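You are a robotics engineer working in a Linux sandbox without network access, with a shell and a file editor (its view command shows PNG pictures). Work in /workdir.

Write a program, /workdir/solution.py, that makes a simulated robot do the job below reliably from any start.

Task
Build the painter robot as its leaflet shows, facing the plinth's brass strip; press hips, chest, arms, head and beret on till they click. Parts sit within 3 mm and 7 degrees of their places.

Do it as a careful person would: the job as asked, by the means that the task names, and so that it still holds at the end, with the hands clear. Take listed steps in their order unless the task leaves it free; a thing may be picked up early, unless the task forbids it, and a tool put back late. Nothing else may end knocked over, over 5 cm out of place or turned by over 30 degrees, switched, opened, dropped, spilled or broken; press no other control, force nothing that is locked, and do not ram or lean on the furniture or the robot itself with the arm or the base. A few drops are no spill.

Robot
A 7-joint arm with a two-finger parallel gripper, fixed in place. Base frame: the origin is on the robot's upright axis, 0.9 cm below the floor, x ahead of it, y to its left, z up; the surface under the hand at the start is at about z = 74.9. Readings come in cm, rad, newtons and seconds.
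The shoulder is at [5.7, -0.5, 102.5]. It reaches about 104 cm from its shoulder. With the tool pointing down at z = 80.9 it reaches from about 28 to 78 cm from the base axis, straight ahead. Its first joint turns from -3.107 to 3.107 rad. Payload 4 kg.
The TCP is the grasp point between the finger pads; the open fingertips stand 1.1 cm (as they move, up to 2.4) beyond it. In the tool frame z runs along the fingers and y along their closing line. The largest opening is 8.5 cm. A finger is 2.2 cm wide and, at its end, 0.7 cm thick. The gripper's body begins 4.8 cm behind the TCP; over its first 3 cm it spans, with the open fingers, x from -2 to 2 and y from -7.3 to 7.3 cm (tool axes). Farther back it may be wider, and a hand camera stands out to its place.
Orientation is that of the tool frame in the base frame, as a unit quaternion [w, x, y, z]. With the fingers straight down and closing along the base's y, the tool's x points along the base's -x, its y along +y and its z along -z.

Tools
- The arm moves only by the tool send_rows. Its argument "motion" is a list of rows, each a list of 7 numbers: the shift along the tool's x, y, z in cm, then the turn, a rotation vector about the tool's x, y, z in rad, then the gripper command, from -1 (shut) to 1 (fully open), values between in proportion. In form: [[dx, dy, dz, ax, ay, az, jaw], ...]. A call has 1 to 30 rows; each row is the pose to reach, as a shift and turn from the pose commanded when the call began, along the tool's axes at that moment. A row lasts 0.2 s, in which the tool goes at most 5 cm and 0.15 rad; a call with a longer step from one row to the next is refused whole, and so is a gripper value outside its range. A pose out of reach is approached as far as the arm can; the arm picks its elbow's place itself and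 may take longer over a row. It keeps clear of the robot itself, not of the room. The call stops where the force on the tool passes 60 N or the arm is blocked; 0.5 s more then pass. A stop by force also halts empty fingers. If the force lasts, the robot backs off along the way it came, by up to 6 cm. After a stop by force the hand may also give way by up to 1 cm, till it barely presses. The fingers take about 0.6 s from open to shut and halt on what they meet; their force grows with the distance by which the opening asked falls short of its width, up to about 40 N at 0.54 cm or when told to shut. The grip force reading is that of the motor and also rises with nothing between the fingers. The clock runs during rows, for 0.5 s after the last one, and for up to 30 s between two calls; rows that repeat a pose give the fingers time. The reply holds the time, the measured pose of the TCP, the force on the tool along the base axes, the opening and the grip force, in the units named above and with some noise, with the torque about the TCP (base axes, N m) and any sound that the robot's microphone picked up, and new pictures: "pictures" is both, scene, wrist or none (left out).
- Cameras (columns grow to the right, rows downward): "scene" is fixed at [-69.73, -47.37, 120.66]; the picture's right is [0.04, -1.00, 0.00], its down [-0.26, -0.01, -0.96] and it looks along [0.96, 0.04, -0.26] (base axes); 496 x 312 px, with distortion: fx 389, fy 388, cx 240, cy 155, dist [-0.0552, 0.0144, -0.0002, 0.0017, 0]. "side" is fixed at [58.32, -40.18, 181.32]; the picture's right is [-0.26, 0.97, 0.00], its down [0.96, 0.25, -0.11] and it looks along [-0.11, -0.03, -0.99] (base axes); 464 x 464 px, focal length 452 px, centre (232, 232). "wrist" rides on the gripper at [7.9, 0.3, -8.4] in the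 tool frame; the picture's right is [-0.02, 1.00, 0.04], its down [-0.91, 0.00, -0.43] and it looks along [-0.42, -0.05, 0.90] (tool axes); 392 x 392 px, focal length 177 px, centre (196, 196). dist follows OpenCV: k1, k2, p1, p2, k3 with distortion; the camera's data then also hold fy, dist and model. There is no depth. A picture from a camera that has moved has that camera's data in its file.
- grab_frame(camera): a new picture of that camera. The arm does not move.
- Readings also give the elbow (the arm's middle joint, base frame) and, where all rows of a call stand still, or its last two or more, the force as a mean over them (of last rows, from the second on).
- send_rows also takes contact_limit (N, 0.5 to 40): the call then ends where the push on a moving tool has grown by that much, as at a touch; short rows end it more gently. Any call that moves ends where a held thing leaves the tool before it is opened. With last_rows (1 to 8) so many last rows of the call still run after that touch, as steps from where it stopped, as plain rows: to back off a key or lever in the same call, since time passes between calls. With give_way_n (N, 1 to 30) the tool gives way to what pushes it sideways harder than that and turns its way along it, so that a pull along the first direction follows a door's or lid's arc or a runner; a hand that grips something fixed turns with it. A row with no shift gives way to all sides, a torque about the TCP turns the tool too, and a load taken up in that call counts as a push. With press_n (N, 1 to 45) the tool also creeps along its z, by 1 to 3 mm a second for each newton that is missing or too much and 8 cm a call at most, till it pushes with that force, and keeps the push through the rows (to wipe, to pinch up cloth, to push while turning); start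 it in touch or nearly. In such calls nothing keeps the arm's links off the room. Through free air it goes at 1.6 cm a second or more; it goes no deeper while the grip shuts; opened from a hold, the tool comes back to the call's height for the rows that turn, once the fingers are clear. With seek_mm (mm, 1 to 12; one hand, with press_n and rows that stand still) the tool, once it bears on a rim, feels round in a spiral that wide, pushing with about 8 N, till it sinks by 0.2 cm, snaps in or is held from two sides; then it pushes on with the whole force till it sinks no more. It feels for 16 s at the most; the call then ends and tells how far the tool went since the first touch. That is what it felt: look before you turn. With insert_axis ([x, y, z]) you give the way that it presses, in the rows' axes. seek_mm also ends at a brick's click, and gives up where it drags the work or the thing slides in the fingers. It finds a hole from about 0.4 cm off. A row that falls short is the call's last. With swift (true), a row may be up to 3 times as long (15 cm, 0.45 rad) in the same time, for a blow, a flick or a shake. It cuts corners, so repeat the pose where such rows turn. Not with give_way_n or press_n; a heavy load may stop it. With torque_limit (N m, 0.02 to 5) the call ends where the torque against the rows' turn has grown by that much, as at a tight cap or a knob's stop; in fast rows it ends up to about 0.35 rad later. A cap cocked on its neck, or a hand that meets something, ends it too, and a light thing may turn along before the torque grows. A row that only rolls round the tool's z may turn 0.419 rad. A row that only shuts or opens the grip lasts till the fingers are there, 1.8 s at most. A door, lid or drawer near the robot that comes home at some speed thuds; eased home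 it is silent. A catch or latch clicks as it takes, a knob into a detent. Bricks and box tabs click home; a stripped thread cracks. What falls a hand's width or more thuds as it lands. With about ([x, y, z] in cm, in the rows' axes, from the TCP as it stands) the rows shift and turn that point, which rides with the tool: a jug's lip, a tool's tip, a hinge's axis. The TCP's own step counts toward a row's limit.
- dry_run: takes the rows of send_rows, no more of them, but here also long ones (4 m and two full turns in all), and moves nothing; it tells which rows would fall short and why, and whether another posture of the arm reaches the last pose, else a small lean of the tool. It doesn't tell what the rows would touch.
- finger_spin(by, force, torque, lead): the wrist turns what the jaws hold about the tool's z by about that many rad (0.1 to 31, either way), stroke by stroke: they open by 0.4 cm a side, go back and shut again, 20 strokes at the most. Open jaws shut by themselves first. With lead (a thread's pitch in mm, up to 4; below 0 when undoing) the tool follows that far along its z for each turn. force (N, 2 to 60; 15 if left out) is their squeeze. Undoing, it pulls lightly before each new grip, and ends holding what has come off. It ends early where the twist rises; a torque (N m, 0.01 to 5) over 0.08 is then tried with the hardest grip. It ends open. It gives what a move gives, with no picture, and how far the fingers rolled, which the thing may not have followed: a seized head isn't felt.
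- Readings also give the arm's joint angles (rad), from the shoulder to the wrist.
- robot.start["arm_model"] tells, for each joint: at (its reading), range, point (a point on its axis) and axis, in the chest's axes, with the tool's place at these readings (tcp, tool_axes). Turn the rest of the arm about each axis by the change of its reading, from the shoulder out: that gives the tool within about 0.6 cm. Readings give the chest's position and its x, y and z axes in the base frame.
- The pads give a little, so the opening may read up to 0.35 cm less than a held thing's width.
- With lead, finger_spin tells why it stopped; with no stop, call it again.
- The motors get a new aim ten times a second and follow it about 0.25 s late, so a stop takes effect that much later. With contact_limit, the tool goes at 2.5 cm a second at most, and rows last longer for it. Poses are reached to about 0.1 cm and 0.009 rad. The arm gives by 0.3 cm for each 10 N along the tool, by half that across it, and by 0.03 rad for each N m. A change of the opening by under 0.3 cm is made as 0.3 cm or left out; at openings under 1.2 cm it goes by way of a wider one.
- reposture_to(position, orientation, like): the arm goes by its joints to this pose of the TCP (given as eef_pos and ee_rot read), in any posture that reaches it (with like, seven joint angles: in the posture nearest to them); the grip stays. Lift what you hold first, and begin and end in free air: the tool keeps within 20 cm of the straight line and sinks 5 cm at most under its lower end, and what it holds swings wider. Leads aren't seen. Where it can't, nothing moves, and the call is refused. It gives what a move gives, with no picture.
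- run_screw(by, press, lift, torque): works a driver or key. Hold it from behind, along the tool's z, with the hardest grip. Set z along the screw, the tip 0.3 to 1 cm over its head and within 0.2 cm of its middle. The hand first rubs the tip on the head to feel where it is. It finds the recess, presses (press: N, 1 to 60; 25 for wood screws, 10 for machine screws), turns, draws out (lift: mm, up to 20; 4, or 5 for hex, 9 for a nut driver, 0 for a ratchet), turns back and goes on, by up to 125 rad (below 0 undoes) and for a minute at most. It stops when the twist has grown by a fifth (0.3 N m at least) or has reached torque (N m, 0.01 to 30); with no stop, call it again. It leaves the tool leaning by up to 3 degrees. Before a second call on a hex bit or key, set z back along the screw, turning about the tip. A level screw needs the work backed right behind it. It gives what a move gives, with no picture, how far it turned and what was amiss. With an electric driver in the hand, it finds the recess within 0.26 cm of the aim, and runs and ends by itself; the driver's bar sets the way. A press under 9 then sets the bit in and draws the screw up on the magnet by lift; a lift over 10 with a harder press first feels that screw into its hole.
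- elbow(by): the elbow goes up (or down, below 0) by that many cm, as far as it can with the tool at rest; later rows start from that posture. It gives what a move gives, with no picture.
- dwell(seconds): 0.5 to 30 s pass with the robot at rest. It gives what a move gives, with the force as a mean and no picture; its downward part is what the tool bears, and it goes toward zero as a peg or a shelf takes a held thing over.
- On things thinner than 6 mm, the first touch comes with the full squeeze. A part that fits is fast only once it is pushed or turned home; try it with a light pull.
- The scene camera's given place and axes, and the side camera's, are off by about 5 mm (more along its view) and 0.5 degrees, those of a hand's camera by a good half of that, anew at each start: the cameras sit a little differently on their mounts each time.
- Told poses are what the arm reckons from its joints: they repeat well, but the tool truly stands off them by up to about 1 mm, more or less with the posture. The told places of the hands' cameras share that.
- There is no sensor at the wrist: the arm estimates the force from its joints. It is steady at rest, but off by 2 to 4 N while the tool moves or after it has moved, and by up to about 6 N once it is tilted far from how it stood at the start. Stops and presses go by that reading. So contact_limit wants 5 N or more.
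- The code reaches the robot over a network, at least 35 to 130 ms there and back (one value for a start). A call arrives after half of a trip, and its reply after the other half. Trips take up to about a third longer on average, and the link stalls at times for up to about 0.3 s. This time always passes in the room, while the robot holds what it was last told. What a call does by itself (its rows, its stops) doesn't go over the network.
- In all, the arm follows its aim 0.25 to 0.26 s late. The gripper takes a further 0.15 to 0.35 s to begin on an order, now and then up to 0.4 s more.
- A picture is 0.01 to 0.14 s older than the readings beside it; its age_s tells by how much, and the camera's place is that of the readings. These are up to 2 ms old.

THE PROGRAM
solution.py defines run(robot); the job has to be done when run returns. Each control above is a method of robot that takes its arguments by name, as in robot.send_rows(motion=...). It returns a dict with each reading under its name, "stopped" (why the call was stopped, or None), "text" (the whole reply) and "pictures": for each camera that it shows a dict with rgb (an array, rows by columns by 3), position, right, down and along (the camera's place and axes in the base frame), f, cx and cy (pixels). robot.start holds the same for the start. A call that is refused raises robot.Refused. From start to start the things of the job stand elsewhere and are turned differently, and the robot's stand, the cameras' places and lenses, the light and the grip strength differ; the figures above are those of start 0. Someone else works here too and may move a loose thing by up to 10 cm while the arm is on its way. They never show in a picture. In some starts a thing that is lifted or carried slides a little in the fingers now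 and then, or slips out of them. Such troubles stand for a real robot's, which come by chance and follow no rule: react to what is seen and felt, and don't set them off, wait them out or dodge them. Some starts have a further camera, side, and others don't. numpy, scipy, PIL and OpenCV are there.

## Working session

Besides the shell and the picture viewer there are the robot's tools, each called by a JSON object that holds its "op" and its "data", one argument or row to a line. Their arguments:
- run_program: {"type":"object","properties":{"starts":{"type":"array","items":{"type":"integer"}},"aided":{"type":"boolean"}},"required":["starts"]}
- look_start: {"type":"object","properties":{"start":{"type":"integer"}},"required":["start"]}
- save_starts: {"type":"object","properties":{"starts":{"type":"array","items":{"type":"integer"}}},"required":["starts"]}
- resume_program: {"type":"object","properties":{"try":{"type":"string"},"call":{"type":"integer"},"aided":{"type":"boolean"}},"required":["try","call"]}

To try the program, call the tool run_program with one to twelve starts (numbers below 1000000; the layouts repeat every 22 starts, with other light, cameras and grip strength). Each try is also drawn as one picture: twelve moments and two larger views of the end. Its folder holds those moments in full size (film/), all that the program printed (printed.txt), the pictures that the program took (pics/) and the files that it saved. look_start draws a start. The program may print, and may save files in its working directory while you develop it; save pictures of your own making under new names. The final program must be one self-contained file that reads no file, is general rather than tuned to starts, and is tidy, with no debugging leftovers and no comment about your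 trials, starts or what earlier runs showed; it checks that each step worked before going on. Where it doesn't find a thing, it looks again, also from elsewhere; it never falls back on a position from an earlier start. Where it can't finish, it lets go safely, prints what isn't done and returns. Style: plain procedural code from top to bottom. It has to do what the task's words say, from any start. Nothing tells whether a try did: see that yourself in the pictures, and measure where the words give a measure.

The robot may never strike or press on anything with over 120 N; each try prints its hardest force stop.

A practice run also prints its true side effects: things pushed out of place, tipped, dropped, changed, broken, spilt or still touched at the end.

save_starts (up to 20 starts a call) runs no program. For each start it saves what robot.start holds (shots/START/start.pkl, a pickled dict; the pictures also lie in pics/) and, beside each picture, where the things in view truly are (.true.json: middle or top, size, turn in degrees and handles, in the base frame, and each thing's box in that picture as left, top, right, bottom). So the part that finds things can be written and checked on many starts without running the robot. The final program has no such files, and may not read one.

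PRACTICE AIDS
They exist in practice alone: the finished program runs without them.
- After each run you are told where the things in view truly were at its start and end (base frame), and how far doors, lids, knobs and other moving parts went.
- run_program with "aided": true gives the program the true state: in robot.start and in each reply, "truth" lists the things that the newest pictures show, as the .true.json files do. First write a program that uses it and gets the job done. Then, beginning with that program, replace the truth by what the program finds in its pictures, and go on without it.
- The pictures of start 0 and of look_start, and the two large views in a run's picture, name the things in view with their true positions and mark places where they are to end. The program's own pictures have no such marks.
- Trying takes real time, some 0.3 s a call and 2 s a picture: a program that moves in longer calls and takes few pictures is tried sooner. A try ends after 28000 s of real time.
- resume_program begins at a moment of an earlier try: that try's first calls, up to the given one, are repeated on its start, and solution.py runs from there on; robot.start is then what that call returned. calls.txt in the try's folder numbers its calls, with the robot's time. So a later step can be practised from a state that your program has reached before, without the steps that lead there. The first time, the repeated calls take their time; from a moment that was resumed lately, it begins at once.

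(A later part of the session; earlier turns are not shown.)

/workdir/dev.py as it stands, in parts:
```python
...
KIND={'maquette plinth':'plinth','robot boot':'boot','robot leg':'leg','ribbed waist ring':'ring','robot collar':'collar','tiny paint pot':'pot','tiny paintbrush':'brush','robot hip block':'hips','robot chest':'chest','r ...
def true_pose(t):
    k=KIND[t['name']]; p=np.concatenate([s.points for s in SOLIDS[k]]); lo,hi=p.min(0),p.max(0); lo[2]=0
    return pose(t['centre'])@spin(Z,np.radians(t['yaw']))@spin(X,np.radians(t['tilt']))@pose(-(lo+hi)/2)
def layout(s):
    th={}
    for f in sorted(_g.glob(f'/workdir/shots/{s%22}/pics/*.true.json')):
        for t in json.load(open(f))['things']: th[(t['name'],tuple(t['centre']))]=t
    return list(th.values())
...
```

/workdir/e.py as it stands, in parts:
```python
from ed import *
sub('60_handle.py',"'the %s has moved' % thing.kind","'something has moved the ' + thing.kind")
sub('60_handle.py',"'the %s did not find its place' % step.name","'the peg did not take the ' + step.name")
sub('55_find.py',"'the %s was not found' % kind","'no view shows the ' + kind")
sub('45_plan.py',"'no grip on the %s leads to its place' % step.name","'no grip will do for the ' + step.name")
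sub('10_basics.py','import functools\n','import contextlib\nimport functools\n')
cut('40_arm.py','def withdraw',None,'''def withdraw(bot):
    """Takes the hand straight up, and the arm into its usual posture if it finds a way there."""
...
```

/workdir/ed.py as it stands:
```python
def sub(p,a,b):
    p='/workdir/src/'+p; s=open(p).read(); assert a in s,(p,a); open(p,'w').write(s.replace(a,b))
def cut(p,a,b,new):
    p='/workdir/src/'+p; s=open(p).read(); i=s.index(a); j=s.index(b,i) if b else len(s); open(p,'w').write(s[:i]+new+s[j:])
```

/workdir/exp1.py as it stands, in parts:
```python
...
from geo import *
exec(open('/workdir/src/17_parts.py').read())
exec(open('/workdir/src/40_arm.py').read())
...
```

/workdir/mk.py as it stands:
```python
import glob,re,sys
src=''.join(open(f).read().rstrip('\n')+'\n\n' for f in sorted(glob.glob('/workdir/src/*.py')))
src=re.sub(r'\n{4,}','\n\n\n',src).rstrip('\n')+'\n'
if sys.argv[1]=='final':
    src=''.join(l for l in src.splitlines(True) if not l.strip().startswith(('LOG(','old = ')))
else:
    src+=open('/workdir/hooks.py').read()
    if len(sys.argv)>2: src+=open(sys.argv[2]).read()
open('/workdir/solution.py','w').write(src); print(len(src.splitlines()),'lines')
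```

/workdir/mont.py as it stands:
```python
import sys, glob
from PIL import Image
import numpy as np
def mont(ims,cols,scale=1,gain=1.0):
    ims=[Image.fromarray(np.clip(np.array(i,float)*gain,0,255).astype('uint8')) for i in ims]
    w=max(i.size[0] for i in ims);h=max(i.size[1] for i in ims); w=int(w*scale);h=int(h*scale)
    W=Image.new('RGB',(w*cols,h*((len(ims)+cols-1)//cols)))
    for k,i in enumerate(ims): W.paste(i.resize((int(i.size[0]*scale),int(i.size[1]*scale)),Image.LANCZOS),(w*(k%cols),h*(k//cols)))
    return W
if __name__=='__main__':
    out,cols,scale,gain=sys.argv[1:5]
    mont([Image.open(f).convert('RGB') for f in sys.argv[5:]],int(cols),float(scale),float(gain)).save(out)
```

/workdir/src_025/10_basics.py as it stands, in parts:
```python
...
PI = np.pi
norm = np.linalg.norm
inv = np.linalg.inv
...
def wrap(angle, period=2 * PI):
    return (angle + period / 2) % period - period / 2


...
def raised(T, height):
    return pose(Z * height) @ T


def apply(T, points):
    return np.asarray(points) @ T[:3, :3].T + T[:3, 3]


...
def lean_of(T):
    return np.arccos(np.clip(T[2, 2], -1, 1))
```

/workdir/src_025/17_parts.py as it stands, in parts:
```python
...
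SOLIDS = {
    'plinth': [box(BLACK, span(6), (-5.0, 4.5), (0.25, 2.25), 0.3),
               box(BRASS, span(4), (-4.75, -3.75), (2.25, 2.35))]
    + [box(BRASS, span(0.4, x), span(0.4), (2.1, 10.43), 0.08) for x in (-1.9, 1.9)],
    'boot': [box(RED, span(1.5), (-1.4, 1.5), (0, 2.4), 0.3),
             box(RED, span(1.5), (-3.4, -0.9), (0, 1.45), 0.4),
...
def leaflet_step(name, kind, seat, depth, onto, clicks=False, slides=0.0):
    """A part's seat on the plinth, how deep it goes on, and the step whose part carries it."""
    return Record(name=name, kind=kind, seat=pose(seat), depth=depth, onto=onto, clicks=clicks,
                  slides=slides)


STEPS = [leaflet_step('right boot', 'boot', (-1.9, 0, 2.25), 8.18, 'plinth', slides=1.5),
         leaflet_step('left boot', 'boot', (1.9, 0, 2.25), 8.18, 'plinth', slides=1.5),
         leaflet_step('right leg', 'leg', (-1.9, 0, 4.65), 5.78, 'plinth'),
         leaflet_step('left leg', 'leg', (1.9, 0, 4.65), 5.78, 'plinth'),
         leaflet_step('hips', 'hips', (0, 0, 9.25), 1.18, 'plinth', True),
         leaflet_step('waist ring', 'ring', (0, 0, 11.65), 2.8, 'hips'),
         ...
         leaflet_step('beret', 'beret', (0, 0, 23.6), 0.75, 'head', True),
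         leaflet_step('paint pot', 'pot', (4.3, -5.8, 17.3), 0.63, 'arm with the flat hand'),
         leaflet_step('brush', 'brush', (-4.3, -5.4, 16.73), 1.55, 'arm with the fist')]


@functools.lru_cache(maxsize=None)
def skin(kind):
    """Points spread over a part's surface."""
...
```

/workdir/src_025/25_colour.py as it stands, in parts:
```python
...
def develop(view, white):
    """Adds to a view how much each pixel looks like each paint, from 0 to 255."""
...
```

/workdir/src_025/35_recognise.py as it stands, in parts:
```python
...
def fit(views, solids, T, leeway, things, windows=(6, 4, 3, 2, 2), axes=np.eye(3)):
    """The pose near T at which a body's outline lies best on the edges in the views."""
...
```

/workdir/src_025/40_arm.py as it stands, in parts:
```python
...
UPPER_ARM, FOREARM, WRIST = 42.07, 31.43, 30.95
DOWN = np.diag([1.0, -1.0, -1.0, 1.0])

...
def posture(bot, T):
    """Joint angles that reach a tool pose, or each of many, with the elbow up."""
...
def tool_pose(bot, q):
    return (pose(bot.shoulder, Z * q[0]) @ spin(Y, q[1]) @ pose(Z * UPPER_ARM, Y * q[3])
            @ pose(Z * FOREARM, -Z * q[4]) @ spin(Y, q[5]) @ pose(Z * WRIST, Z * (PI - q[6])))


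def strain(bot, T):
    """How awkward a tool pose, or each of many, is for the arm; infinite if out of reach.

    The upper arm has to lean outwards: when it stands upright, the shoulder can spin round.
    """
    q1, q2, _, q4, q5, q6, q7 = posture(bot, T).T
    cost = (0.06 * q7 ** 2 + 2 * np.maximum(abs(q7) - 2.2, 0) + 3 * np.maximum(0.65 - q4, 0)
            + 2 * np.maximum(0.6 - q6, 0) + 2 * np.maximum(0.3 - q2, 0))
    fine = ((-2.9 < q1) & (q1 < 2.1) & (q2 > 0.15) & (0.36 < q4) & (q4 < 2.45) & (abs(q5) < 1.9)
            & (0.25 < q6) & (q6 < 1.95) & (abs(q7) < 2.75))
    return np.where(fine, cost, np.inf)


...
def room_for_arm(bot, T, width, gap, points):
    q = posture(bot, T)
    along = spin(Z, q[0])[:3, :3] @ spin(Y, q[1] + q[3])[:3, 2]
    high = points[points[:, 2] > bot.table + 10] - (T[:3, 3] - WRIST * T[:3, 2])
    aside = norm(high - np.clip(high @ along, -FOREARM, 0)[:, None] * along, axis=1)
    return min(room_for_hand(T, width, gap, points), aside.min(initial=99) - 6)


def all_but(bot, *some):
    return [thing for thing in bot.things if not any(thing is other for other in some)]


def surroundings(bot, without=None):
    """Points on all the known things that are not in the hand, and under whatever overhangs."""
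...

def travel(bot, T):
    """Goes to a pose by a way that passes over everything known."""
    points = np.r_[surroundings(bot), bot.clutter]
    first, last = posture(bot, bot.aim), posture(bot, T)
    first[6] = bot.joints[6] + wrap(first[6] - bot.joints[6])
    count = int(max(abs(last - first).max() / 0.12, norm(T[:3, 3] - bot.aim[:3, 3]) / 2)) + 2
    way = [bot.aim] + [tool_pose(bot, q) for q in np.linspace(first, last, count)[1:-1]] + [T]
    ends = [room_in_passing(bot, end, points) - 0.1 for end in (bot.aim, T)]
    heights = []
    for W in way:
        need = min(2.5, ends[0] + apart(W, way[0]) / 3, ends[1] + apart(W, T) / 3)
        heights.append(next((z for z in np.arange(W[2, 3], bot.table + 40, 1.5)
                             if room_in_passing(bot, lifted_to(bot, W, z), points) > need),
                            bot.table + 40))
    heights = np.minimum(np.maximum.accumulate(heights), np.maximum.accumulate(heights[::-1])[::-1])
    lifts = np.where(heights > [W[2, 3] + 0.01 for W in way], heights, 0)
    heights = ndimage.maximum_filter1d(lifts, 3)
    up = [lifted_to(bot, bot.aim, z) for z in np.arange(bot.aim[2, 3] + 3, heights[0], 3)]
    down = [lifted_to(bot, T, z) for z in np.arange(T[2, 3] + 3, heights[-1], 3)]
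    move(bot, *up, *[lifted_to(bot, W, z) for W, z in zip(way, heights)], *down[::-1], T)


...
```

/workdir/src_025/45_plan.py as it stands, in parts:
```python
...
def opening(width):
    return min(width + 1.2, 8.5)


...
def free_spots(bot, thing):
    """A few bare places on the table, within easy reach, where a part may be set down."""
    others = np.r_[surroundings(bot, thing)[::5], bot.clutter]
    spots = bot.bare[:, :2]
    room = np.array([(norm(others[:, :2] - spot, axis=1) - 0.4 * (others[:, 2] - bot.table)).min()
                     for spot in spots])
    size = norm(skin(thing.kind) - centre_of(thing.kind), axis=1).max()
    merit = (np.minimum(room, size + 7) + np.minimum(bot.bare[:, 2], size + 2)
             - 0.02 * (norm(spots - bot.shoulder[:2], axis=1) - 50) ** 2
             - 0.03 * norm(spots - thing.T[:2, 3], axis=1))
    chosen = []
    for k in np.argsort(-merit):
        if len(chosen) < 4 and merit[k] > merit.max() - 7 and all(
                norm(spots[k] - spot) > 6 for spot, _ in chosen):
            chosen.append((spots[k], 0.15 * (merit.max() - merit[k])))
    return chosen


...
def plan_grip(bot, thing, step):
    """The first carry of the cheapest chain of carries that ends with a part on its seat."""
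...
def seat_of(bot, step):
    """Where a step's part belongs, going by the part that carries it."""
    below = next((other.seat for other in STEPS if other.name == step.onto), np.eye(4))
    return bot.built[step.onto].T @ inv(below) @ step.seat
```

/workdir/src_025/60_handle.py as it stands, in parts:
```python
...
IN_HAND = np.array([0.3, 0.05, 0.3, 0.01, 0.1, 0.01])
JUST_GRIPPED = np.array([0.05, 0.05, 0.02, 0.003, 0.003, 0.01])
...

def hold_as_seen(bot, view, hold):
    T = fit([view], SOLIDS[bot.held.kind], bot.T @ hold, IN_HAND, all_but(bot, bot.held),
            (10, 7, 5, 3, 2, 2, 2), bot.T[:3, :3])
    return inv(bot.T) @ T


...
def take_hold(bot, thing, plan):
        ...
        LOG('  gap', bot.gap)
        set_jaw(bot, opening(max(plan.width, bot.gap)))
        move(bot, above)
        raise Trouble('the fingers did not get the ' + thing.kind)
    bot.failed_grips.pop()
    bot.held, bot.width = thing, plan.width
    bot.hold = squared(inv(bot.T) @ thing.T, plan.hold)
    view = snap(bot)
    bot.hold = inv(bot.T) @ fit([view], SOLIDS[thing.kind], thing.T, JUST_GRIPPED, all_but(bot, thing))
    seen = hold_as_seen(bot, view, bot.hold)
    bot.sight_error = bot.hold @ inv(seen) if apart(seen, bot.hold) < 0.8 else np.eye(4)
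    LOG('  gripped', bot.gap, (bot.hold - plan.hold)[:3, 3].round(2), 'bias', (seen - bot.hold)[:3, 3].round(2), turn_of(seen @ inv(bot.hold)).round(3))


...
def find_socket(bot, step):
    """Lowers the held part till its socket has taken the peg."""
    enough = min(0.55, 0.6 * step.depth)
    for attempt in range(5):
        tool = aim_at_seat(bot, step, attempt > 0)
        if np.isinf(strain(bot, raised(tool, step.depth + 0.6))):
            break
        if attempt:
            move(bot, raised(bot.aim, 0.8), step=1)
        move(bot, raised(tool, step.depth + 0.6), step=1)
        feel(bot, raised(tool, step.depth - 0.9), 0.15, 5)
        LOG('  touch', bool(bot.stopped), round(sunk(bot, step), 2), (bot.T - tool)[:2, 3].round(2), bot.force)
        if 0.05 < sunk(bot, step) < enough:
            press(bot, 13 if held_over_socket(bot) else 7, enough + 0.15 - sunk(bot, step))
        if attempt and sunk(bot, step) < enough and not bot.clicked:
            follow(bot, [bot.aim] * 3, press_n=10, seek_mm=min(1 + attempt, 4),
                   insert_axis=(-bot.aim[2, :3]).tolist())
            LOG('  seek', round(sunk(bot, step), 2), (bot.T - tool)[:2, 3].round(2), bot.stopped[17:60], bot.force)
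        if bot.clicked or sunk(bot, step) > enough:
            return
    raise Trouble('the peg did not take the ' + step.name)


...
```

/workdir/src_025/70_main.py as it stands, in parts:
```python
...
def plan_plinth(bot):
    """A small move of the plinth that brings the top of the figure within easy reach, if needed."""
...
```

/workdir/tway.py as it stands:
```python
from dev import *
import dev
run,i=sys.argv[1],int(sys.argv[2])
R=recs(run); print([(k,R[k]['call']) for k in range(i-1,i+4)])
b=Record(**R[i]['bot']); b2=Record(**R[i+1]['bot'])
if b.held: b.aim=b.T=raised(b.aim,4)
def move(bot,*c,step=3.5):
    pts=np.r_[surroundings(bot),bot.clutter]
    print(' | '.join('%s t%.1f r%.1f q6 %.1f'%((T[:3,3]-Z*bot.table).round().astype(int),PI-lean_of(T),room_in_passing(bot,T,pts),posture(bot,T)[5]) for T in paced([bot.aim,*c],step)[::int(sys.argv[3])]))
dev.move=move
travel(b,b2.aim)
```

```bash
cd /workdir && cat > e1.py <<'EOF'
from ed import *
sub('17_parts.py',"""         leaflet_step('paint pot', 'pot', (4.3, -5.8, 17.3), 0.63, 'arm with the flat hand'),
         leaflet_step('brush', 'brush', (-4.3, -5.4, 16.73), 1.55, 'arm with the fist')]""",
"""         leaflet_step('brush', 'brush', (-4.3, -5.4, 16.73), 1.55, 'arm with the fist'),
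         leaflet_step('paint pot', 'pot', (4.3, -5.8, 17.3), 0.63, 'arm with the flat hand')]""")
cut('40_arm.py','def travel(bot, T):',"    ends = [room_in_passing",'''def way_to(bot, T):
    """Tool poses up to a goal; a held part keeps as near to the straight line as it can."""
    first, last = posture(bot, bot.aim), posture(bot, T)
    first[6] = bot.joints[6] + wrap(first[6] - bot.joints[6])
    count = int(max(abs(last - first).max() / 0.12, norm(T[:3, 3] - bot.aim[:3, 3]) / 2)) + 2
    swing = np.array([tool_pose(bot, q) for q in np.linspace(first, last, count)])
    line, way = np.linspace(bot.aim[:3, 3], T[:3, 3], count), swing.copy()
    for share in (1, 0.6, 0.3, 0) if bot.held else ():
        way[:, :3, 3] = share * line + (1 - share) * swing[:, :3, 3]
        if (strain(bot, way) <= strain(bot, swing) + 1)[1:-1].all():
            break
    return [bot.aim, *way[1:-1], T]


def travel(bot, T):
    """Goes to a pose by a way that passes over everything known."""
    points = np.r_[surroundings(bot), bot.clutter]
    way = way_to(bot, T)
''')
sub('45_plan.py',"""    merit = (np.minimum(room, size + 7) + np.minimum(bot.bare[:, 2], size + 2)
""","""    merit = (np.minimum(room, size + 7) + np.minimum(bot.bare[:, 2], size + 2)
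             + 0.15 * np.minimum(bot.bare[:, 2], 12)
""")
sub('40_arm.py',"def strain(bot, T):","def strain(bot, T, slack=0.0):")
cut('40_arm.py',"    q1, q2, _, q4, q5, q6, q7 = posture(bot, T).T","@functools.lru_cache(maxsize=None)\ndef hand_boxes",'''    joints = posture(bot, T)
    _, q2, _, q4, _, q6, q7 = joints.T
    cost = (0.06 * q7 ** 2 + 2 * np.maximum(abs(q7) - 2.2, 0) + 3 * np.maximum(0.65 - q4, 0)
            + 2 * np.maximum(0.6 - q6, 0) + 2 * np.maximum(0.3 - q2, 0))
    fine = (joints > LEAST_ANGLES - slack) & (joints < MOST_ANGLES + slack)
    return np.where(fine.all(-1), cost, np.inf)


''')
sub('40_arm.py',"DOWN = np.diag(","""LEAST_ANGLES = np.array([-2.9, 0.15, -1, 0.36, -1.9, 0.25, -2.75])
MOST_ANGLES = np.array([2.1, PI, 1, 2.45, 1.9, 1.95, 2.75])
DOWN = np.diag(""")
sub('60_handle.py',"if np.isinf(strain(bot, raised(tool, step.depth + 0.6))):","if np.isinf(strain(bot, raised(tool, step.depth + 0.6), 0.07)):")
sub('60_handle.py','''def hold_as_seen(bot, view, hold):
    T = fit([view], SOLIDS[bot.held.kind], bot.T @ hold, IN_HAND, all_but(bot, bot.held),
            (10, 7, 5, 3, 2, 2, 2), bot.T[:3, :3])
    return inv(bot.T) @ T
''','''def lit_for_held(bot, view):
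    """The view, brightened if the held part is so small that the fingers shade all of it."""
    if bot.held.kind in ('pot', 'brush'):
        return develop(Record(**vars(view)), bot.white / 4)
    return view


def hold_as_seen(bot, view, hold):
    T = fit([lit_for_held(bot, view)], SOLIDS[bot.held.kind], bot.T @ hold, IN_HAND,
            all_but(bot, bot.held), (10, 7, 5, 3, 2, 2, 2), bot.T[:3, :3])
    return inv(bot.T) @ T
''')
sub('60_handle.py',"""    bot.hold = inv(bot.T) @ fit([view], SOLIDS[thing.kind], thing.T, JUST_GRIPPED, all_but(bot, thing))
""","""    bot.hold = inv(bot.T) @ fit([lit_for_held(bot, view)], SOLIDS[thing.kind], thing.T,
                                JUST_GRIPPED, all_but(bot, thing))
""")
EOF
python e1.py && export OMP_NUM_THREADS=1 && (python tplan.py 0 1 2 3 4 5 6 7 8 9 10 > tp_a.txt 2>&1 &  python tplan.py 11 12 13 14 15 16 17 18 19 20 21 > tp_b.txt 2>&1; wait) ; cat tp_a.txt tp_b.txt | sed 's/hips.*chest[^ ]*//' | cut -c1-200
```

```text
hardest 2.25
0 9s boot9.6(20,20)(0,0) 
hardest 2.22
1 5s  palm4.6(0,0) collar4.3(0,0)
hardest 2.2
2 3s  fist4.3(0,0) palm5.7(10,10)
hardest 2.2
3 4s  beret4.3(0,0)
hardest 2.2
4 4s boot5.0(10,10)  palm4.6(0,0)
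hardest 2.19
5 6s boot4.8(10,10)  fist4.0(0,0) collar5.2(10,10)
hardest 2.28
6 5s boot6.8(0,0)(0,0) boot8.3(10,10)(0,0) leg1.3(10,10) leg2.1(10,10)  head2.8(10,10)
hardest 3.07
7 4s  fist10.3(20,20)(0,0) palm5.6(10,10) pot3.8(10,10)
hardest 2.2
8 4s boot4.5(10,10) 
hardest 2.28
9 4s 
hardest 2.75
10 6s boot3.6(10,10)  fist4.3(0,0) palm11.5(10,10)(10,10) collar5.8(10,10) brush2.4(10,10) pot3.4(10,10)
hardest 30.0
plinth plan 4.2 -0.42 0.5 1.6 9.17
plinth plan 4.2 -0.42 1 3.1 8.86
11 25s boot9.7(10,10)(10,10) leg1.5(10,10)  palm16.1(30,30) collar5.3(10,10) head2.5(10,10) beret5.7(10,10) pot5.0(20,20)
hardest 2.24
12 5s boot6.6(20,20)  fist4.7(10,10) palm4.4(0,0) head1.5(10,10) beret6.1(20,20) pot3.2(10,10)
hardest 2.17
13 4s  palm4.6(0,0) brush1.4(10,10)
hardest 2.29
14 4s boot6.4(0,0)(0,0) 
hardest 2.23
15 4s boot3.8(10,10) leg4.7(30,30) 
hardest 4.61
16 16s boot4.7(10,10) boot4.3(0,0) leg1.5(10,10)  palm11.9(0,0)(20,20) collar6.0(10,10) head2.1(10,10) beret5.5(10,10) brush2.0(10,10) pot6.7(20,20)
hardest 2.31
17 4s boot4.6(0,0)  collar4.6(0,0)
hardest 2.19
18 9s  collar5.9(10,10)
hardest 3.21
19 18s  collar8.4(20,20) head3.3(20,20) beret5.2(10,10) brush1.4(10,10) pot7.0(20,20)
hardest 2.3
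20 4s boot4.2(0,0) chest15.7(0,0)(50,40)(0,0)
hardest 2.19
21 10s leg2.6(20,20)  collar5.7(0,0) beret7.2(20,20) brush1.4(10,10)
```

```bash
cd /workdir && cat > tpot.py <<'EOF'
from dev import *
from scipy.spatial import Delaunay
for s in map(int,sys.argv[1:]):
    L=layout(s)
    bot=Record(shoulder=np.array([6,0,102.47]),held=None,failed_grips=[],clutter=np.zeros((0,3)),things=[Record(kind=KIND[t['name']],T=true_pose(t)) for t in L if t['name'] in KIND])
    bot.built={'plinth':bot.things[0]}; bot.plinth=bot.things[0]; bot.home=bot.plinth.T; bot.table=bot.things[0].T[2,3]
    g=np.mgrid[-20:100:2,-90:90:2].reshape(2,-1).T; g=g[Delaunay([t.T[:2,3] for t in bot.things]).find_simplex(g)>=0]; bot.bare=np.c_[g,np.full(len(g),10.)]
    if s==11: bot.things[0].T=plan_plinth(bot).goal
    for st in STEPS:
        th=[t for t in bot.things if t.kind==st.kind and not any(t is b for b in bot.built.values())][0]
        if st.kind=='pot':
            p=plan_grip(bot,th,st); tool=p.goal@inv(p.hold)
            print(s,p.final,round(p.cost,1),'tilt %.2f'%(PI-lean_of(tool)),{k:round(room_for_arm(bot,tool,p.width,opening(p.width),apply(b.T,skin(b.kind))),1) for k,b in bot.built.items() if b.kind in('brush','head','beret','palm','chest')})
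        th.T=seat_of(bot,st); bot.built[st.name]=th
EOF
export OMP_NUM_THREADS=1; python tpot.py $(seq 0 21) | sed 's/np.float64//g'
```

```text
0 True 2.2 tilt 0.00 {'chest': (2.6), 'arm with the flat hand': (0.4), 'head': (1.8), 'beret': (1.4), 'brush': (1.6)}
1 True 2.1 tilt 0.00 {'chest': (2.6), 'arm with the flat hand': (0.4), 'head': (1.8), 'beret': (1.4), 'brush': (1.6)}
2 True 2.1 tilt 0.00 {'chest': (2.6), 'arm with the flat hand': (0.4), 'head': (1.8), 'beret': (1.4), 'brush': (1.6)}
3 True 2.1 tilt 0.00 {'chest': (2.6), 'arm with the flat hand': (0.4), 'head': (1.8), 'beret': (1.4), 'brush': (1.6)}
4 True 2.1 tilt 0.00 {'chest': (2.6), 'arm with the flat hand': (0.4), 'head': (1.8), 'beret': (1.4), 'brush': (1.6)}
5 True 2.1 tilt 0.00 {'chest': (2.6), 'arm with the flat hand': (0.4), 'head': (1.8), 'beret': (1.4), 'brush': (1.6)}
6 True 2.2 tilt 0.00 {'chest': (2.6), 'arm with the flat hand': (0.4), 'head': (1.8), 'beret': (1.4), 'brush': (1.6)}
7 True 3.8 tilt 0.17 {'chest': (2.7), 'arm with the flat hand': (0.2), 'head': (1.5), 'beret': (0.6), 'brush': (1.1)}
8 True 2.4 tilt 0.00 {'chest': (2.6), 'arm with the flat hand': (0.4), 'head': (1.8), 'beret': (1.4), 'brush': (1.6)}
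9 True 2.3 tilt 0.00 {'chest': (2.6), 'arm with the flat hand': (0.4), 'head': (1.8), 'beret': (1.4), 'brush': (1.6)}
10 True 3.4 tilt 0.17 {'chest': (2.7), 'arm with the flat hand': (0.2), 'head': (1.5), 'beret': (0.6), 'brush': (1.1)}
hardest 30.0
plinth plan 4.2 -0.42 0.5 1.6 9.17
plinth plan 4.2 -0.42 1 3.1 8.86
11 True 5.0 tilt 0.35 {'chest': (1.1), 'arm with the flat hand': (0.4), 'head': (0.8), 'beret': (0.6), 'brush': (0.6)}
12 True 3.2 tilt 0.17 {'chest': (2.1), 'arm with the flat hand': (0.2), 'head': (2.2), 'beret': (2.2), 'brush': (1.6)}
13 True 2.1 tilt 0.00 {'chest': (2.6), 'arm with the flat hand': (0.4), 'head': (1.8), 'beret': (1.4), 'brush': (1.6)}
14 True 2.4 tilt 0.00 {'chest': (2.6), 'arm with the flat hand': (0.4), 'head': (1.8), 'beret': (1.4), 'brush': (1.6)}
15 True 2.0 tilt 0.00 {'chest': (2.6), 'arm with the flat hand': (0.4), 'head': (1.8), 'beret': (1.4), 'brush': (1.6)}
16 True 6.7 tilt 0.35 {'chest': (1.9), 'arm with the flat hand': (0.3), 'head': (0.5), 'beret': (0.5), 'brush': (1.9)}
17 True 2.3 tilt 0.00 {'chest': (2.6), 'arm with the flat hand': (0.4), 'head': (1.8), 'beret': (1.4), 'brush': (1.6)}
18 True 2.1 tilt 0.00 {'chest': (2.6), 'arm with the flat hand': (0.4), 'head': (1.8), 'beret': (1.4), 'brush': (1.6)}
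19 True 7.0 tilt 0.35 {'chest': (1.4), 'arm with the flat hand': (0.8), 'head': (1.2), 'beret': (1.0), 'brush': (0.8)}
20 True 2.2 tilt 0.00 {'chest': (2.6), 'arm with the flat hand': (0.4), 'head': (1.8), 'beret': (1.4), 'brush': (1.6)}
21 True 2.1 tilt 0.00 {'chest': (2.6), 'arm with the flat hand': (0.4), 'head': (1.8), 'beret': (1.4), 'brush': (1.6)}
```

```bash
cd /workdir && python tway.py 025_start59 60 2 2>&1 | tail -3 | cut -c1-600; grep -n "TROUBLE" runs/025_start59/log.txt | head -3; python mk.py dev && python -c "import ast;ast.parse(open('solution.py').read())" && cp -r src src_026
```

```text
[(59, 178), (60, 180), (61, 184), (62, 188), (63, 194)]
[ 38 -21   9] t0.0 r3.3 q6 0.6 | [ 38 -21   9] t0.1 r3.4 q6 0.7 | [ 38 -22   9] t0.1 r3.5 q6 0.8 | [ 38 -22   9] t0.1 r3.6 q6 0.8 | [ 38 -23   9] t0.2 r3.7 q6 0.9 | [ 39 -24   9] t0.2 r3.6 q6 1.0 | [ 39 -24   9] t0.3 r3.4 q6 1.0 | [ 39 -25   9] t0.3 r3.2 q6 1.1 | [ 40 -25   9] t0.4 r3.0 q6 1.1 | [ 40 -26   9] t0.4 r3.0 q6 1.2 | [ 40 -26   9] t0.4 r3.0 q6 1.2 | [ 40 -27   9] t0.5 r3.1 q6 1.3 | [ 41 -28   9] t0.5 r3.2 q6 1.3 | [ 41 -28   9] t0.6 r3.3 q6 1.4 | [ 41 -29   9] t0.6 r3.4 q6 1.4 | [ 41 -30   8] t0.7 r3.2 q6 1.4 | [ 41 -30   7] t0.7 r2.8 q6 1.5
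72:  TROUBLE the hips slipped from the fingers [ 30.1 -30.5  18.8] #62
2098 lines
```

{"op": "run_program", "data": {
  "starts": [89,94,98,99,100,101,102,104,107,108]
}}

```text
start 89: the program ran to its end; ended at 1274 s after 684 calls; force stops 0; side effects: none; picture: runs/026_start89/film.png
truly, at the start (base frame, cm): maquette plinth middle [60.4, -24.0, 79.2], turned -129.0 degrees; robot boot middle [28.9, -23.4, 75.2], turned -134.0 degrees; robot leg middle [45.7, -18.4, 76.3], turned 175.0 degrees; robot boot middle [43.4, -31.4, 75.2], turned 89.0 degrees; robot leg middle [48.6, -43.2, 76.3], turned -121.0 degrees; ribbed waist ring middle [32.5, -17.3, 74.8], turned 48.0 degrees; robot collar middle [50.8, -16.4, 74.5], turned 153.0 degrees; tiny paint pot middle [52.4, 8.4, 75.2], turned -122.0 degrees; tiny paintbrush middle [58.5, 1.8, 78.2], turned -89.0 degrees; robot hip block middle [68.4, -14.0, 75.8], turned 19.0 degrees; robot chest middle [74.3, 9.0, 76.1], turned 119.0 degrees; robot arm with a fist middle [49.6, -38.8, 75.0], turned 94.0 degrees; robot arm with a flat hand middle [34.8, -37.4, 75.0], turned 14.0 degrees; robot head middle [63.4, 18.9, 76.4], turned 70.0 degrees; robot beret middle [51.4, -0.7, 75.1], turned 102.0 degrees; brush stand middle [58.5, 1.8, 75.0], turned 76.0 degrees
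truly, at the end (base frame, cm): maquette plinth middle [60.4, -23.9, 79.2], turned -130.0 degrees; robot boot middle [61.0, -22.0, 77.4], turned -129.0 degrees; robot leg middle [61.8, -22.7, 80.9], turned -122.0 degrees; robot boot middle [58.6, -24.9, 77.4], turned -131.0 degrees; robot leg middle [59.4, -25.6, 80.9], turned 19.0 degrees; ribbed waist ring middle [60.6, -24.2, 86.4], turned 127.0 degrees; robot collar middle [60.6, -24.1, 92.9], turned 131.0 degrees; tiny paint pot middle [53.4, -23.7, 92.4], turned -179.0 degrees; tiny paintbrush middle [59.2, -17.3, 94.4], turned -147.0 degrees; robot hip block middle [60.6, -24.1, 85.8], turned -130.0 degrees; robot chest middle [60.6, -24.1, 90.9], turned -130.0 degrees; robot arm with a fist middle [61.3, -19.1, 91.4], turned -130.0 degrees; robot arm with a flat hand middle [55.5, -25.5, 91.4], turned -130.0 degrees; robot head middle [60.6, -24.1, 95.8], turned -129.0 degrees; robot beret middle [60.6, -24.1, 98.5], turned 153.0 degrees
The painter robot is built.

start 94: the program ran to its end; ended at 1422 s after 771 calls; force stops 0; side effects: none; picture: runs/026_start94/film.png
truly, at the start (base frame, cm): maquette plinth middle [26.8, -50.7, 79.6], turned -77.0 degrees; robot boot middle [18.7, -56.0, 75.6], turned 99.0 degrees; robot leg middle [52.6, -56.0, 76.7], turned 73.0 degrees; robot boot middle [41.5, -64.0, 75.6], turned -146.0 degrees; robot leg middle [39.8, -69.2, 76.7], turned 141.0 degrees; ribbed waist ring middle [21.3, -40.8, 75.2], turned -34.0 degrees; robot collar middle [63.2, -37.3, 74.9], turned 110.0 degrees; tiny paint pot middle [3.0, -50.7, 75.6], turned 150.0 degrees; tiny paintbrush middle [57.0, -35.3, 78.6], turned 40.0 degrees; robot hip block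 middle [29.4, -38.9, 76.2], turned -5.0 degrees; robot chest middle [46.1, -38.6, 76.5], turned 85.0 degrees; robot arm with a fist middle [21.9, -64.7, 75.4], turned -161.0 degrees; robot arm with a flat hand middle [7.4, -59.1, 75.4], turned 30.0 degrees; robot head middle [15.1, -49.1, 76.8], turned -162.0 degrees; robot beret middle [15.6, -41.0, 75.5], turned -120.0 degrees; brush stand middle [57.0, -35.3, 75.4], turned 39.0 degrees
truly, at the end (base frame, cm): maquette plinth middle [26.7, -50.7, 79.6], turned -77.0 degrees; robot boot middle [25.6, -49.1, 77.8], turned -77.0 degrees; robot leg middle [26.5, -48.8, 81.3], turned 35.0 degrees; robot boot middle [26.5, -52.8, 77.8], turned -76.0 degrees; robot leg middle [27.4, -52.5, 81.3], turned 72.0 degrees; ribbed waist ring middle [27.0, -50.6, 86.8], turned -113.0 degrees; robot collar middle [27.0, -50.6, 93.3], turned 59.0 degrees; tiny paint pot middle [22.3, -56.1, 92.9], turned 168.0 degrees; tiny paintbrush middle [20.8, -47.7, 94.9], turned 24.0 degrees; robot hip block middle [27.0, -50.7, 86.2], turned -77.0 degrees; robot chest middle [27.0, -50.7, 91.3], turned -77.0 degrees; robot arm with a fist middle [23.4, -47.1, 91.9], turned -77.0 degrees; robot arm with a flat hand middle [25.0, -55.5, 91.9], turned -77.0 degrees; robot head middle [27.0, -50.7, 96.2], turned -78.0 degrees; robot beret middle [27.0, -50.7, 99.0], turned -92.0 degrees
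the leg slipped from the fingers
the fingers did not get the head
the peg did not take the paint pot
The painter robot is built.

start 98: the program ran to its end; ended at 1187 s after 658 calls; force stops 0; side effects: none; picture: runs/026_start98/film.png
truly, at the start (base frame, cm): maquette plinth middle [28.8, -60.6, 79.5], turned -1.0 degrees; robot boot middle [44.5, -61.8, 75.5], turned -49.0 degrees; robot leg middle [40.9, -39.9, 76.6], turned 103.0 degrees; robot boot middle [28.4, -40.4, 75.5], turned 111.0 degrees; robot leg middle [6.5, -58.6, 76.6], turned 70.0 degrees; ribbed waist ring middle [12.2, -62.6, 75.1], turned -84.0 degrees; robot collar middle [4.4, -76.9, 74.8], turned 54.0 degrees; tiny paint pot middle [12.5, -57.7, 75.5], turned 163.0 degrees; tiny paintbrush middle [9.8, -44.2, 78.1], turned 143.0 degrees; robot hip block middle [41.8, -53.5, 76.1], turned 29.0 degrees; robot chest middle [53.6, -64.6, 76.4], turned 93.0 degrees; robot arm with a fist middle [50.2, -40.7, 75.3], turned -75.0 degrees; robot arm with a flat hand middle [17.1, -66.9, 75.3], turned 7.0 degrees; robot head middle [49.6, -46.8, 76.7], turned -159.0 degrees; robot beret middle [19.8, -40.9, 75.4], turned 160.0 degrees; brush stand middle [8.9, -46.6, 75.3], turned 23.0 degrees
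truly, at the end (base frame, cm): maquette plinth middle [28.8, -60.6, 79.5], turned -1.0 degrees; robot boot middle [26.9, -61.3, 77.7], turned -1.0 degrees; robot leg middle [27.0, -60.4, 81.2], turned 158.0 degrees; robot boot middle [30.7, -61.3, 77.7], turned -1.0 degrees; robot leg middle [30.7, -60.5, 81.2], turned 160.0 degrees; ribbed waist ring middle [28.9, -60.4, 86.8], turned -38.0 degrees; robot collar middle [28.8, -60.3, 93.3], turned 174.0 degrees; tiny paint pot middle [33.1, -66.1, 92.8], turned -28.0 degrees; tiny paintbrush middle [24.5, -65.8, 94.8], turned -176.0 degrees; robot hip block middle [28.8, -60.4, 86.2], turned -1.0 degrees; robot chest middle [28.8, -60.4, 91.3], turned 0.0 degrees; robot arm with a fist middle [24.5, -63.0, 91.8], turned 0.0 degrees; robot arm with a flat hand middle [33.1, -63.4, 91.8], turned 0.0 degrees; robot head middle [28.8, -60.4, 96.2], turned 0.0 degrees; robot beret middle [28.9, -60.4, 98.9], turned -135.0 degrees; brush stand middle [8.9, -46.6, 75.3], turned 23.0 degrees
The painter robot is built.

start 99: the program ran to its end; ended at 1162 s after 601 calls; force stops 0; side effects: none; picture: runs/026_start99/film.png
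truly, at the start (base frame, cm): maquette plinth middle [66.7, -39.4, 79.1], turned -37.0 degrees; robot boot middle [53.1, -21.2, 75.0], turned 1.0 degrees; robot leg middle [44.8, -36.6, 76.1], turned 102.0 degrees; robot boot middle [72.6, -28.1, 75.0], turned -178.0 degrees; robot leg middle [47.0, -17.1, 76.1], turned 38.0 degrees; ribbed waist ring middle [52.3, -55.1, 74.6], turned -131.0 degrees; robot collar middle [49.3, -50.9, 74.3], turned 41.0 degrees; tiny paint pot middle [76.2, -33.8, 75.0], turned 130.0 degrees; tiny paintbrush middle [63.1, -22.1, 78.0], turned -21.0 degrees; robot hip block middle [42.5, -48.7, 75.6], turned -83.0 degrees; robot chest middle [81.4, -21.4, 75.9], turned -153.0 degrees; robot arm with a fist middle [54.4, -33.6, 74.8], turned -54.0 degrees; robot arm with a flat hand middle [32.8, -39.2, 74.8], turned -112.0 degrees; robot head middle [55.8, -10.0, 76.2], turned -143.0 degrees; robot beret middle [45.9, -25.8, 74.9], turned 14.0 degrees; brush stand middle [63.1, -22.1, 74.8], turned 33.0 degrees
truly, at the end (base frame, cm): maquette plinth middle [64.3, -39.7, 79.1], turned -60.0 degrees; robot boot middle [64.6, -41.7, 77.2], turned -60.0 degrees; robot leg middle [63.6, -38.0, 80.7], turned 88.0 degrees; robot boot middle [62.7, -38.4, 77.2], turned -62.0 degrees; robot leg middle [65.4, -41.2, 80.7], turned 162.0 degrees; ribbed waist ring middle [64.5, -39.6, 86.3], turned -85.0 degrees; robot collar middle [64.5, -39.6, 92.8], turned 30.0 degrees; tiny paint pot middle [61.5, -46.2, 92.3], turned 160.0 degrees; tiny paintbrush middle [57.7, -38.5, 94.3], turned -37.0 degrees; robot hip block middle [64.5, -39.6, 85.7], turned -60.0 degrees; robot chest middle [64.5, -39.6, 90.8], turned -61.0 degrees; robot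 arm with a fist middle [60.1, -37.1, 91.3], turned -61.0 degrees; robot arm with a flat hand middle [64.0, -44.8, 91.3], turned -61.0 degrees; robot head middle [64.5, -39.6, 95.7], turned -61.0 degrees; robot beret middle [64.5, -39.6, 98.4], turned -62.0 degrees; brush stand middle [63.0, -22.2, 74.8], turned 33.0 degrees
The painter robot is built.

start 100: the program ran to its end; ended at 1297 s after 690 calls; force stops 0; side effects: none; picture: runs/026_start100/film.png
truly, at the start (base frame, cm): maquette plinth middle [16.1, -60.0, 79.4], turned 180.0 degrees; robot boot middle [12.1, -69.1, 75.3], turned -98.0 degrees; robot leg middle [15.8, -50.2, 76.4], turned 175.0 degrees; robot boot middle [22.3, -72.4, 75.3], turned 174.0 degrees; robot leg middle [22.6, -48.9, 76.4], turned -6.0 degrees; ribbed waist ring middle [-2.7, -50.1, 74.9], turned -46.0 degrees; robot collar middle [12.9, -43.4, 74.6], turned 59.0 degrees; tiny paint pot middle [7.2, -74.7, 75.3], turned 144.0 degrees; tiny paintbrush middle [40.0, -46.7, 78.3], turned 114.0 degrees; robot hip block middle [33.0, -67.3, 75.9], turned 62.0 degrees; robot chest middle [44.8, -58.6, 76.2], turned -130.0 degrees; robot arm with a fist middle [7.3, -50.5, 75.1], turned -140.0 degrees; robot arm with a flat hand middle [0.5, -58.1, 75.1], turned 22.0 degrees; robot head middle [-0.7, -71.8, 76.5], turned -116.0 degrees; robot beret middle [40.8, -71.6, 75.2], turned 95.0 degrees
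truly, at the end (base frame, cm): maquette plinth middle [16.1, -60.0, 79.4], turned 180.0 degrees; robot boot middle [18.0, -59.4, 77.5], turned 180.0 degrees; robot leg middle [18.0, -60.2, 81.0], turned -110.0 degrees; robot boot middle [14.2, -59.3, 77.5], turned 180.0 degrees; robot leg middle [14.2, -60.2, 81.0], turned 71.0 degrees; ribbed waist ring middle [16.2, -60.3, 86.6], turned 48.0 degrees; robot collar middle [16.1, -60.3, 93.1], turned 104.0 degrees; tiny paint pot middle [11.9, -54.5, 92.6], turned 66.0 degrees; tiny paintbrush middle [20.5, -55.0, 94.6], turned 66.0 degrees; robot hip block middle [16.1, -60.3, 86.0], turned 180.0 degrees; robot chest middle [16.1, -60.3, 91.1], turned 179.0 degrees; robot arm with a fist middle [20.5, -57.7, 91.6], turned 179.0 degrees; robot arm with a flat hand middle [11.9, -57.3, 91.6], turned 179.0 degrees; robot head middle [16.1, -60.3, 96.0], turned -180.0 degrees; robot beret middle [16.1, -60.3, 98.7], turned 155.0 degrees
The painter robot is built.

start 101: the program ran to its end; ended at 1180 s after 611 calls; force stops 0; side effects: none; picture: runs/026_start101/film.png
truly, at the start (base frame, cm): maquette plinth middle [46.2, 20.5, 79.5], turned 82.0 degrees; robot boot middle [48.8, 31.4, 75.4], turned -126.0 degrees; robot leg middle [35.1, 5.6, 76.5], turned -129.0 degrees; robot boot middle [49.9, 51.0, 75.4], turned 85.0 degrees; robot leg middle [51.2, 5.3, 76.5], turned 45.0 degrees; ribbed waist ring middle [64.7, 7.4, 75.0], turned -90.0 degrees; robot collar middle [60.3, 22.6, 74.7], turned -45.0 degrees; tiny paint pot middle [57.8, 10.7, 75.4], turned 70.0 degrees; tiny paintbrush middle [48.5, 58.2, 78.4], turned -131.0 degrees; robot hip block middle [65.8, 28.8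, 76.0], turned -8.0 degrees; robot chest middle [61.7, 45.6, 76.3], turned 58.0 degrees; robot arm with a fist middle [46.1, -2.2, 75.2], turned 121.0 degrees; robot arm with a flat hand middle [39.3, -8.3, 75.2], turned -93.0 degrees; robot head middle [54.7, -7.7, 76.6], turned -87.0 degrees; robot beret middle [38.6, 42.0, 75.3], turned 79.0 degrees
truly, at the end (base frame, cm): maquette plinth middle [46.2, 20.5, 79.5], turned 82.0 degrees; robot boot middle [46.6, 18.5, 77.6], turned 82.0 degrees; robot leg middle [46.2, 22.4, 81.1], turned -55.0 degrees; robot boot middle [47.1, 22.2, 77.6], turned 81.0 degrees; robot leg middle [45.6, 18.6, 81.1], turned 127.0 degrees; ribbed waist ring middle [45.9, 20.5, 86.7], turned 39.0 degrees; robot collar middle [45.9, 20.5, 93.2], turned 9.0 degrees; tiny paint pot middle [52.3, 24.0, 92.7], turned 65.0 degrees; tiny paintbrush middle [50.7, 15.5, 94.7], turned 149.0 degrees; robot hip block middle [45.9, 20.5, 86.1], turned 82.0 degrees; robot chest middle [45.9, 20.5, 91.2], turned 82.0 degrees; robot arm with a fist middle [48.0, 15.9, 91.7], turned 82.0 degrees; robot arm with a flat hand middle [49.5, 24.3, 91.7], turned 82.0 degrees; robot head middle [45.9, 20.5, 96.1], turned 82.0 degrees; robot beret middle [45.9, 20.5, 98.8], turned 101.0 degrees
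something has moved the boot
The painter robot is built.

start 102: the program ran to its end; ended at 1131 s after 636 calls; force stops 0; side effects: none; picture: runs/026_start102/film.png
truly, at the start (base frame, cm): maquette plinth middle [47.9, -33.6, 78.6], turned 149.0 degrees; robot boot middle [49.3, -53.4, 74.6], turned 125.0 degrees; robot leg middle [27.7, -20.8, 75.7], turned -128.0 degrees; robot boot middle [67.9, 5.9, 74.6], turned -6.0 degrees; robot leg middle [55.9, -17.7, 75.7], turned -46.0 degrees; ribbed waist ring middle [53.4, -11.8, 74.2], turned 35.0 degrees; robot collar middle [36.7, -49.0, 73.9], turned 155.0 degrees; tiny paint pot middle [29.8, -33.0, 74.6], turned 80.0 degrees; tiny paintbrush middle [51.1, 1.8, 77.6], turned 91.0 degrees; robot hip block middle [66.5, -4.4, 75.2], turned -157.0 degrees; robot chest middle [66.6, -25.0, 75.5], turned 29.0 degrees; robot arm with a fist middle [22.3, -29.8, 74.4], turned -7.0 degrees; robot arm with a flat hand middle [46.5, -8.2, 74.4], turned 84.0 degrees; robot head middle [35.3, -42.9, 75.8], turned -173.0 degrees; robot beret middle [38.8, -18.5, 74.5], turned -50.0 degrees; brush stand middle [51.1, 1.8, 74.4], turned 91.0 degrees
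truly, at the end (base frame, cm): maquette plinth middle [47.9, -33.6, 78.6], turned 149.0 degrees; robot boot middle [49.9, -34.0, 76.8], turned 146.0 degrees; robot leg middle [49.4, -34.9, 80.3], turned -107.0 degrees; robot boot middle [46.6, -32.1, 76.8], turned 149.0 degrees; robot leg middle [46.1, -32.9, 80.3], turned -50.0 degrees; ribbed waist ring middle [47.8, -33.8, 85.8], turned 18.0 degrees; robot collar middle [47.7, -33.8, 92.3], turned -131.0 degrees; tiny paint pot middle [47.0, -26.7, 91.9], turned 15.0 degrees; tiny paintbrush middle [54.2, -31.4, 93.9], turned 81.0 degrees; robot hip block middle [47.7, -33.8, 85.2], turned 149.0 degrees; robot chest middle [47.7, -33.8, 90.3], turned 149.0 degrees; robot arm with a fist middle [52.8, -33.8, 90.9], turned 149.0 degrees; robot arm with a flat hand middle [45.6, -29.1, 90.9], turned 149.0 degrees; robot head middle [47.7, -33.8, 95.3], turned 149.0 degrees; robot beret middle [47.8, -33.8, 98.0], turned -82.0 degrees
The painter robot is built.

start 104: the program ran to its end; ended at 1149 s after 609 calls; force stops 0; side effects: none; picture: runs/026_start104/film.png
truly, at the start (base frame, cm): maquette plinth middle [74.9, -4.6, 78.4], turned 36.0 degrees; robot boot middle [30.6, -17.7, 74.4], turned 42.0 degrees; robot leg middle [42.2, -6.6, 75.5], turned 125.0 degrees; robot boot middle [46.5, -37.6, 74.4], turned -36.0 degrees; robot leg middle [49.2, -16.5, 75.5], turned 9.0 degrees; ribbed waist ring middle [65.6, -14.1, 74.0], turned -164.0 degrees; robot collar middle [19.4, -23.0, 73.7], turned 45.0 degrees; tiny paint pot middle [56.7, -32.9, 74.4], turned 135.0 degrees; tiny paintbrush middle [69.8, 4.7, 77.4], turned 42.0 degrees; robot hip block middle [65.6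, 13.8, 75.0], turned -176.0 degrees; robot chest middle [55.6, -10.7, 75.3], turned 125.0 degrees; robot arm with a fist middle [53.4, -23.5, 74.2], turned 141.0 degrees; robot arm with a flat hand middle [29.0, -29.5, 74.2], turned 32.0 degrees; robot head middle [37.7, -26.4, 75.6], turned 102.0 degrees; robot beret middle [46.5, -21.2, 74.3], turned -131.0 degrees
truly, at the end (base frame, cm): maquette plinth middle [74.9, -4.6, 78.4], turned 36.0 degrees; robot boot middle [76.9, -4.1, 76.6], turned 37.0 degrees; robot leg middle [73.2, -5.6, 80.1], turned 176.0 degrees; robot boot middle [73.8, -6.3, 76.6], turned 36.0 degrees; robot leg middle [76.3, -3.4, 80.1], turned -12.0 degrees; ribbed waist ring middle [74.8, -4.4, 85.7], turned -115.0 degrees; robot collar middle [74.8, -4.5, 92.2], turned 158.0 degrees; tiny paint pot middle [81.6, -6.6, 91.7], turned 122.0 degrees; tiny paintbrush middle [74.4, -11.3, 93.7], turned 68.0 degrees; robot hip block middle [74.7, -4.4, 85.1], turned 36.0 degrees; robot chest middle [74.7, -4.4, 90.2], turned 35.0 degrees; robot arm with a fist middle [72.8, -9.1, 90.7], turned 36.0 degrees; robot arm with a flat hand middle [80.0, -4.4, 90.7], turned 35.0 degrees; robot head middle [74.7, -4.4, 95.1], turned 35.0 degrees; robot beret middle [74.7, -4.4, 97.8], turned -159.0 degrees
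The painter robot is built.

start 107: the program ran to its end; ended at 687 s after 377 calls; force stops 0; side effects: none; picture: runs/026_start107/film.png
truly, at the start (base frame, cm): maquette plinth middle [62.3, -37.3, 78.2], turned -138.0 degrees; robot boot middle [51.4, -43.4, 74.2], turned 108.0 degrees; robot leg middle [32.4, -37.6, 75.3], turned -82.0 degrees; robot boot middle [56.9, -16.9, 74.2], turned 158.0 degrees; robot leg middle [41.7, -28.2, 75.3], turned -172.0 degrees; ribbed waist ring middle [39.8, -56.7, 73.8], turned -126.0 degrees; robot collar middle [82.7, -30.5, 73.5], turned 112.0 degrees; tiny paint pot middle [53.7, -32.5, 74.2], turned 26.0 degrees; tiny paintbrush middle [78.2, -15.4, 77.2], turned 33.0 degrees; robot hip block middle [47.5, -57.2, 74.8], turned -126.0 degrees; robot chest middle [69.8, -25.9, 75.1], turned 65.0 degrees; robot arm with a fist middle [39.8, -35.2, 74.0], turned -80.0 degrees; robot arm with a flat hand middle [35.3, -45.0, 74.0], turned -137.0 degrees; robot head middle [76.7, -34.1, 75.4], turned 129.0 degrees; robot beret middle [52.3, -22.7, 74.1], turned 156.0 degrees
truly, at the end (base frame, cm): maquette plinth middle [62.3, -37.3, 78.2], turned -138.0 degrees; robot boot middle [63.2, -35.5, 76.4], turned -138.0 degrees; robot leg middle [61.1, -38.7, 79.9], turned 150.0 degrees; robot boot middle [60.4, -38.0, 76.4], turned -138.0 degrees; robot leg middle [63.9, -36.2, 79.9], turned -95.0 degrees; ribbed waist ring middle [39.8, -56.7, 73.8], turned -126.0 degrees; robot collar middle [82.7, -30.5, 73.5], turned 112.0 degrees; tiny paint pot middle [53.7, -32.5, 74.2], turned 26.0 degrees; tiny paintbrush middle [78.2, -15.4, 77.2], turned 33.0 degrees; robot hip block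 middle [48.6, -42.6, 74.8], turned -63.0 degrees; robot chest middle [69.8, -25.9, 75.1], turned 65.0 degrees; robot arm with a fist middle [39.9, -35.0, 74.0], turned -82.0 degrees; robot arm with a flat hand middle [35.3, -45.0, 74.0], turned -137.0 degrees; robot head middle [76.7, -34.1, 75.4], turned 129.0 degrees; robot beret middle [52.3, -22.7, 74.1], turned 156.0 degrees
something has moved the boot
the leg slipped from the fingers
the hips slipped from the fingers
the arm did not reach a pose
the arm did not reach a pose
the arm did not reach a pose
the arm did not reach a pose
the arm did not reach a pose
the arm did not reach a pose
the arm did not reach a pose
the arm did not reach a pose
the arm did not reach a pose
the arm did not reach a pose
the arm did not reach a pose
Stopping: too many tries have failed.
Not done: hips, waist ring, chest, arm with the fist, arm with the flat hand, collar, head, beret, brush, paint pot.

start 108: the program ran to its end; ended at 1268 s after 682 calls; force stops 0; side effects: none; picture: runs/026_start108/film.png
truly, at the start (base frame, cm): maquette plinth middle [55.1, -22.3, 79.0], turned -27.0 degrees; robot boot middle [46.0, -6.3, 74.9], turned -99.0 degrees; robot leg middle [25.4, -24.3, 76.0], turned -120.0 degrees; robot boot middle [55.2, -12.1, 74.9], turned -55.0 degrees; robot leg middle [35.9, -24.1, 76.0], turned 5.0 degrees; ribbed waist ring middle [33.7, -20.1, 74.5], turned 65.0 degrees; robot collar middle [19.5, -31.9, 74.2], turned -162.0 degrees; tiny paint pot middle [40.2, -52.5, 74.9], turned 167.0 degrees; tiny paintbrush middle [59.2, 4.5, 77.5], turned -96.0 degrees; robot hip block middle [49.7, -40.3, 76.3], turned -52.0 degrees; robot chest middle [68.9, -15.6,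 75.8], turned 112.0 degrees; robot arm with a fist middle [42.4, -43.5, 74.7], turned -104.0 degrees; robot arm with a flat hand middle [33.1, -31.1, 74.7], turned 132.0 degrees; robot head middle [64.9, -6.5, 76.1], turned -142.0 degrees; robot beret middle [45.2, -13.9, 74.8], turned 45.0 degrees; brush stand middle [59.1, 7.5, 74.7], turned 80.0 degrees
truly, at the end (base frame, cm): maquette plinth middle [52.1, -29.8, 79.0], turned -41.0 degrees; robot boot middle [53.0, -31.5, 77.1], turned -42.0 degrees; robot leg middle [53.6, -30.8, 80.6], turned -115.0 degrees; robot boot middle [50.2, -29.1, 77.1], turned -40.0 degrees; robot leg middle [50.8, -28.3, 80.6], turned 24.0 degrees; ribbed waist ring middle [52.3, -29.6, 86.2], turned 57.0 degrees; robot collar middle [52.3, -29.6, 92.7], turned 112.0 degrees; tiny paint pot middle [51.8, -36.7, 92.2], turned -26.0 degrees; tiny paintbrush middle [45.5, -30.9, 94.2], turned -112.0 degrees; robot hip block middle [52.2, -29.6, 85.6], turned -41.0 degrees; robot chest middle [52.2, -29.6, 90.7], turned -40.0 degrees; robot arm with a fist middle [47.2, -28.8, 91.2], turned -40.0 degrees; robot arm with a flat hand middle [53.6, -34.6, 91.2], turned -40.0 degrees; robot head middle [52.2, -29.6, 95.6], turned -40.0 degrees; robot beret middle [52.2, -29.6, 98.3], turned 17.0 degrees; leaflet middle [67.0, -47.9, 87.0], turned -134.0 degrees
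the plinth is not where it was
The painter robot is built.
```

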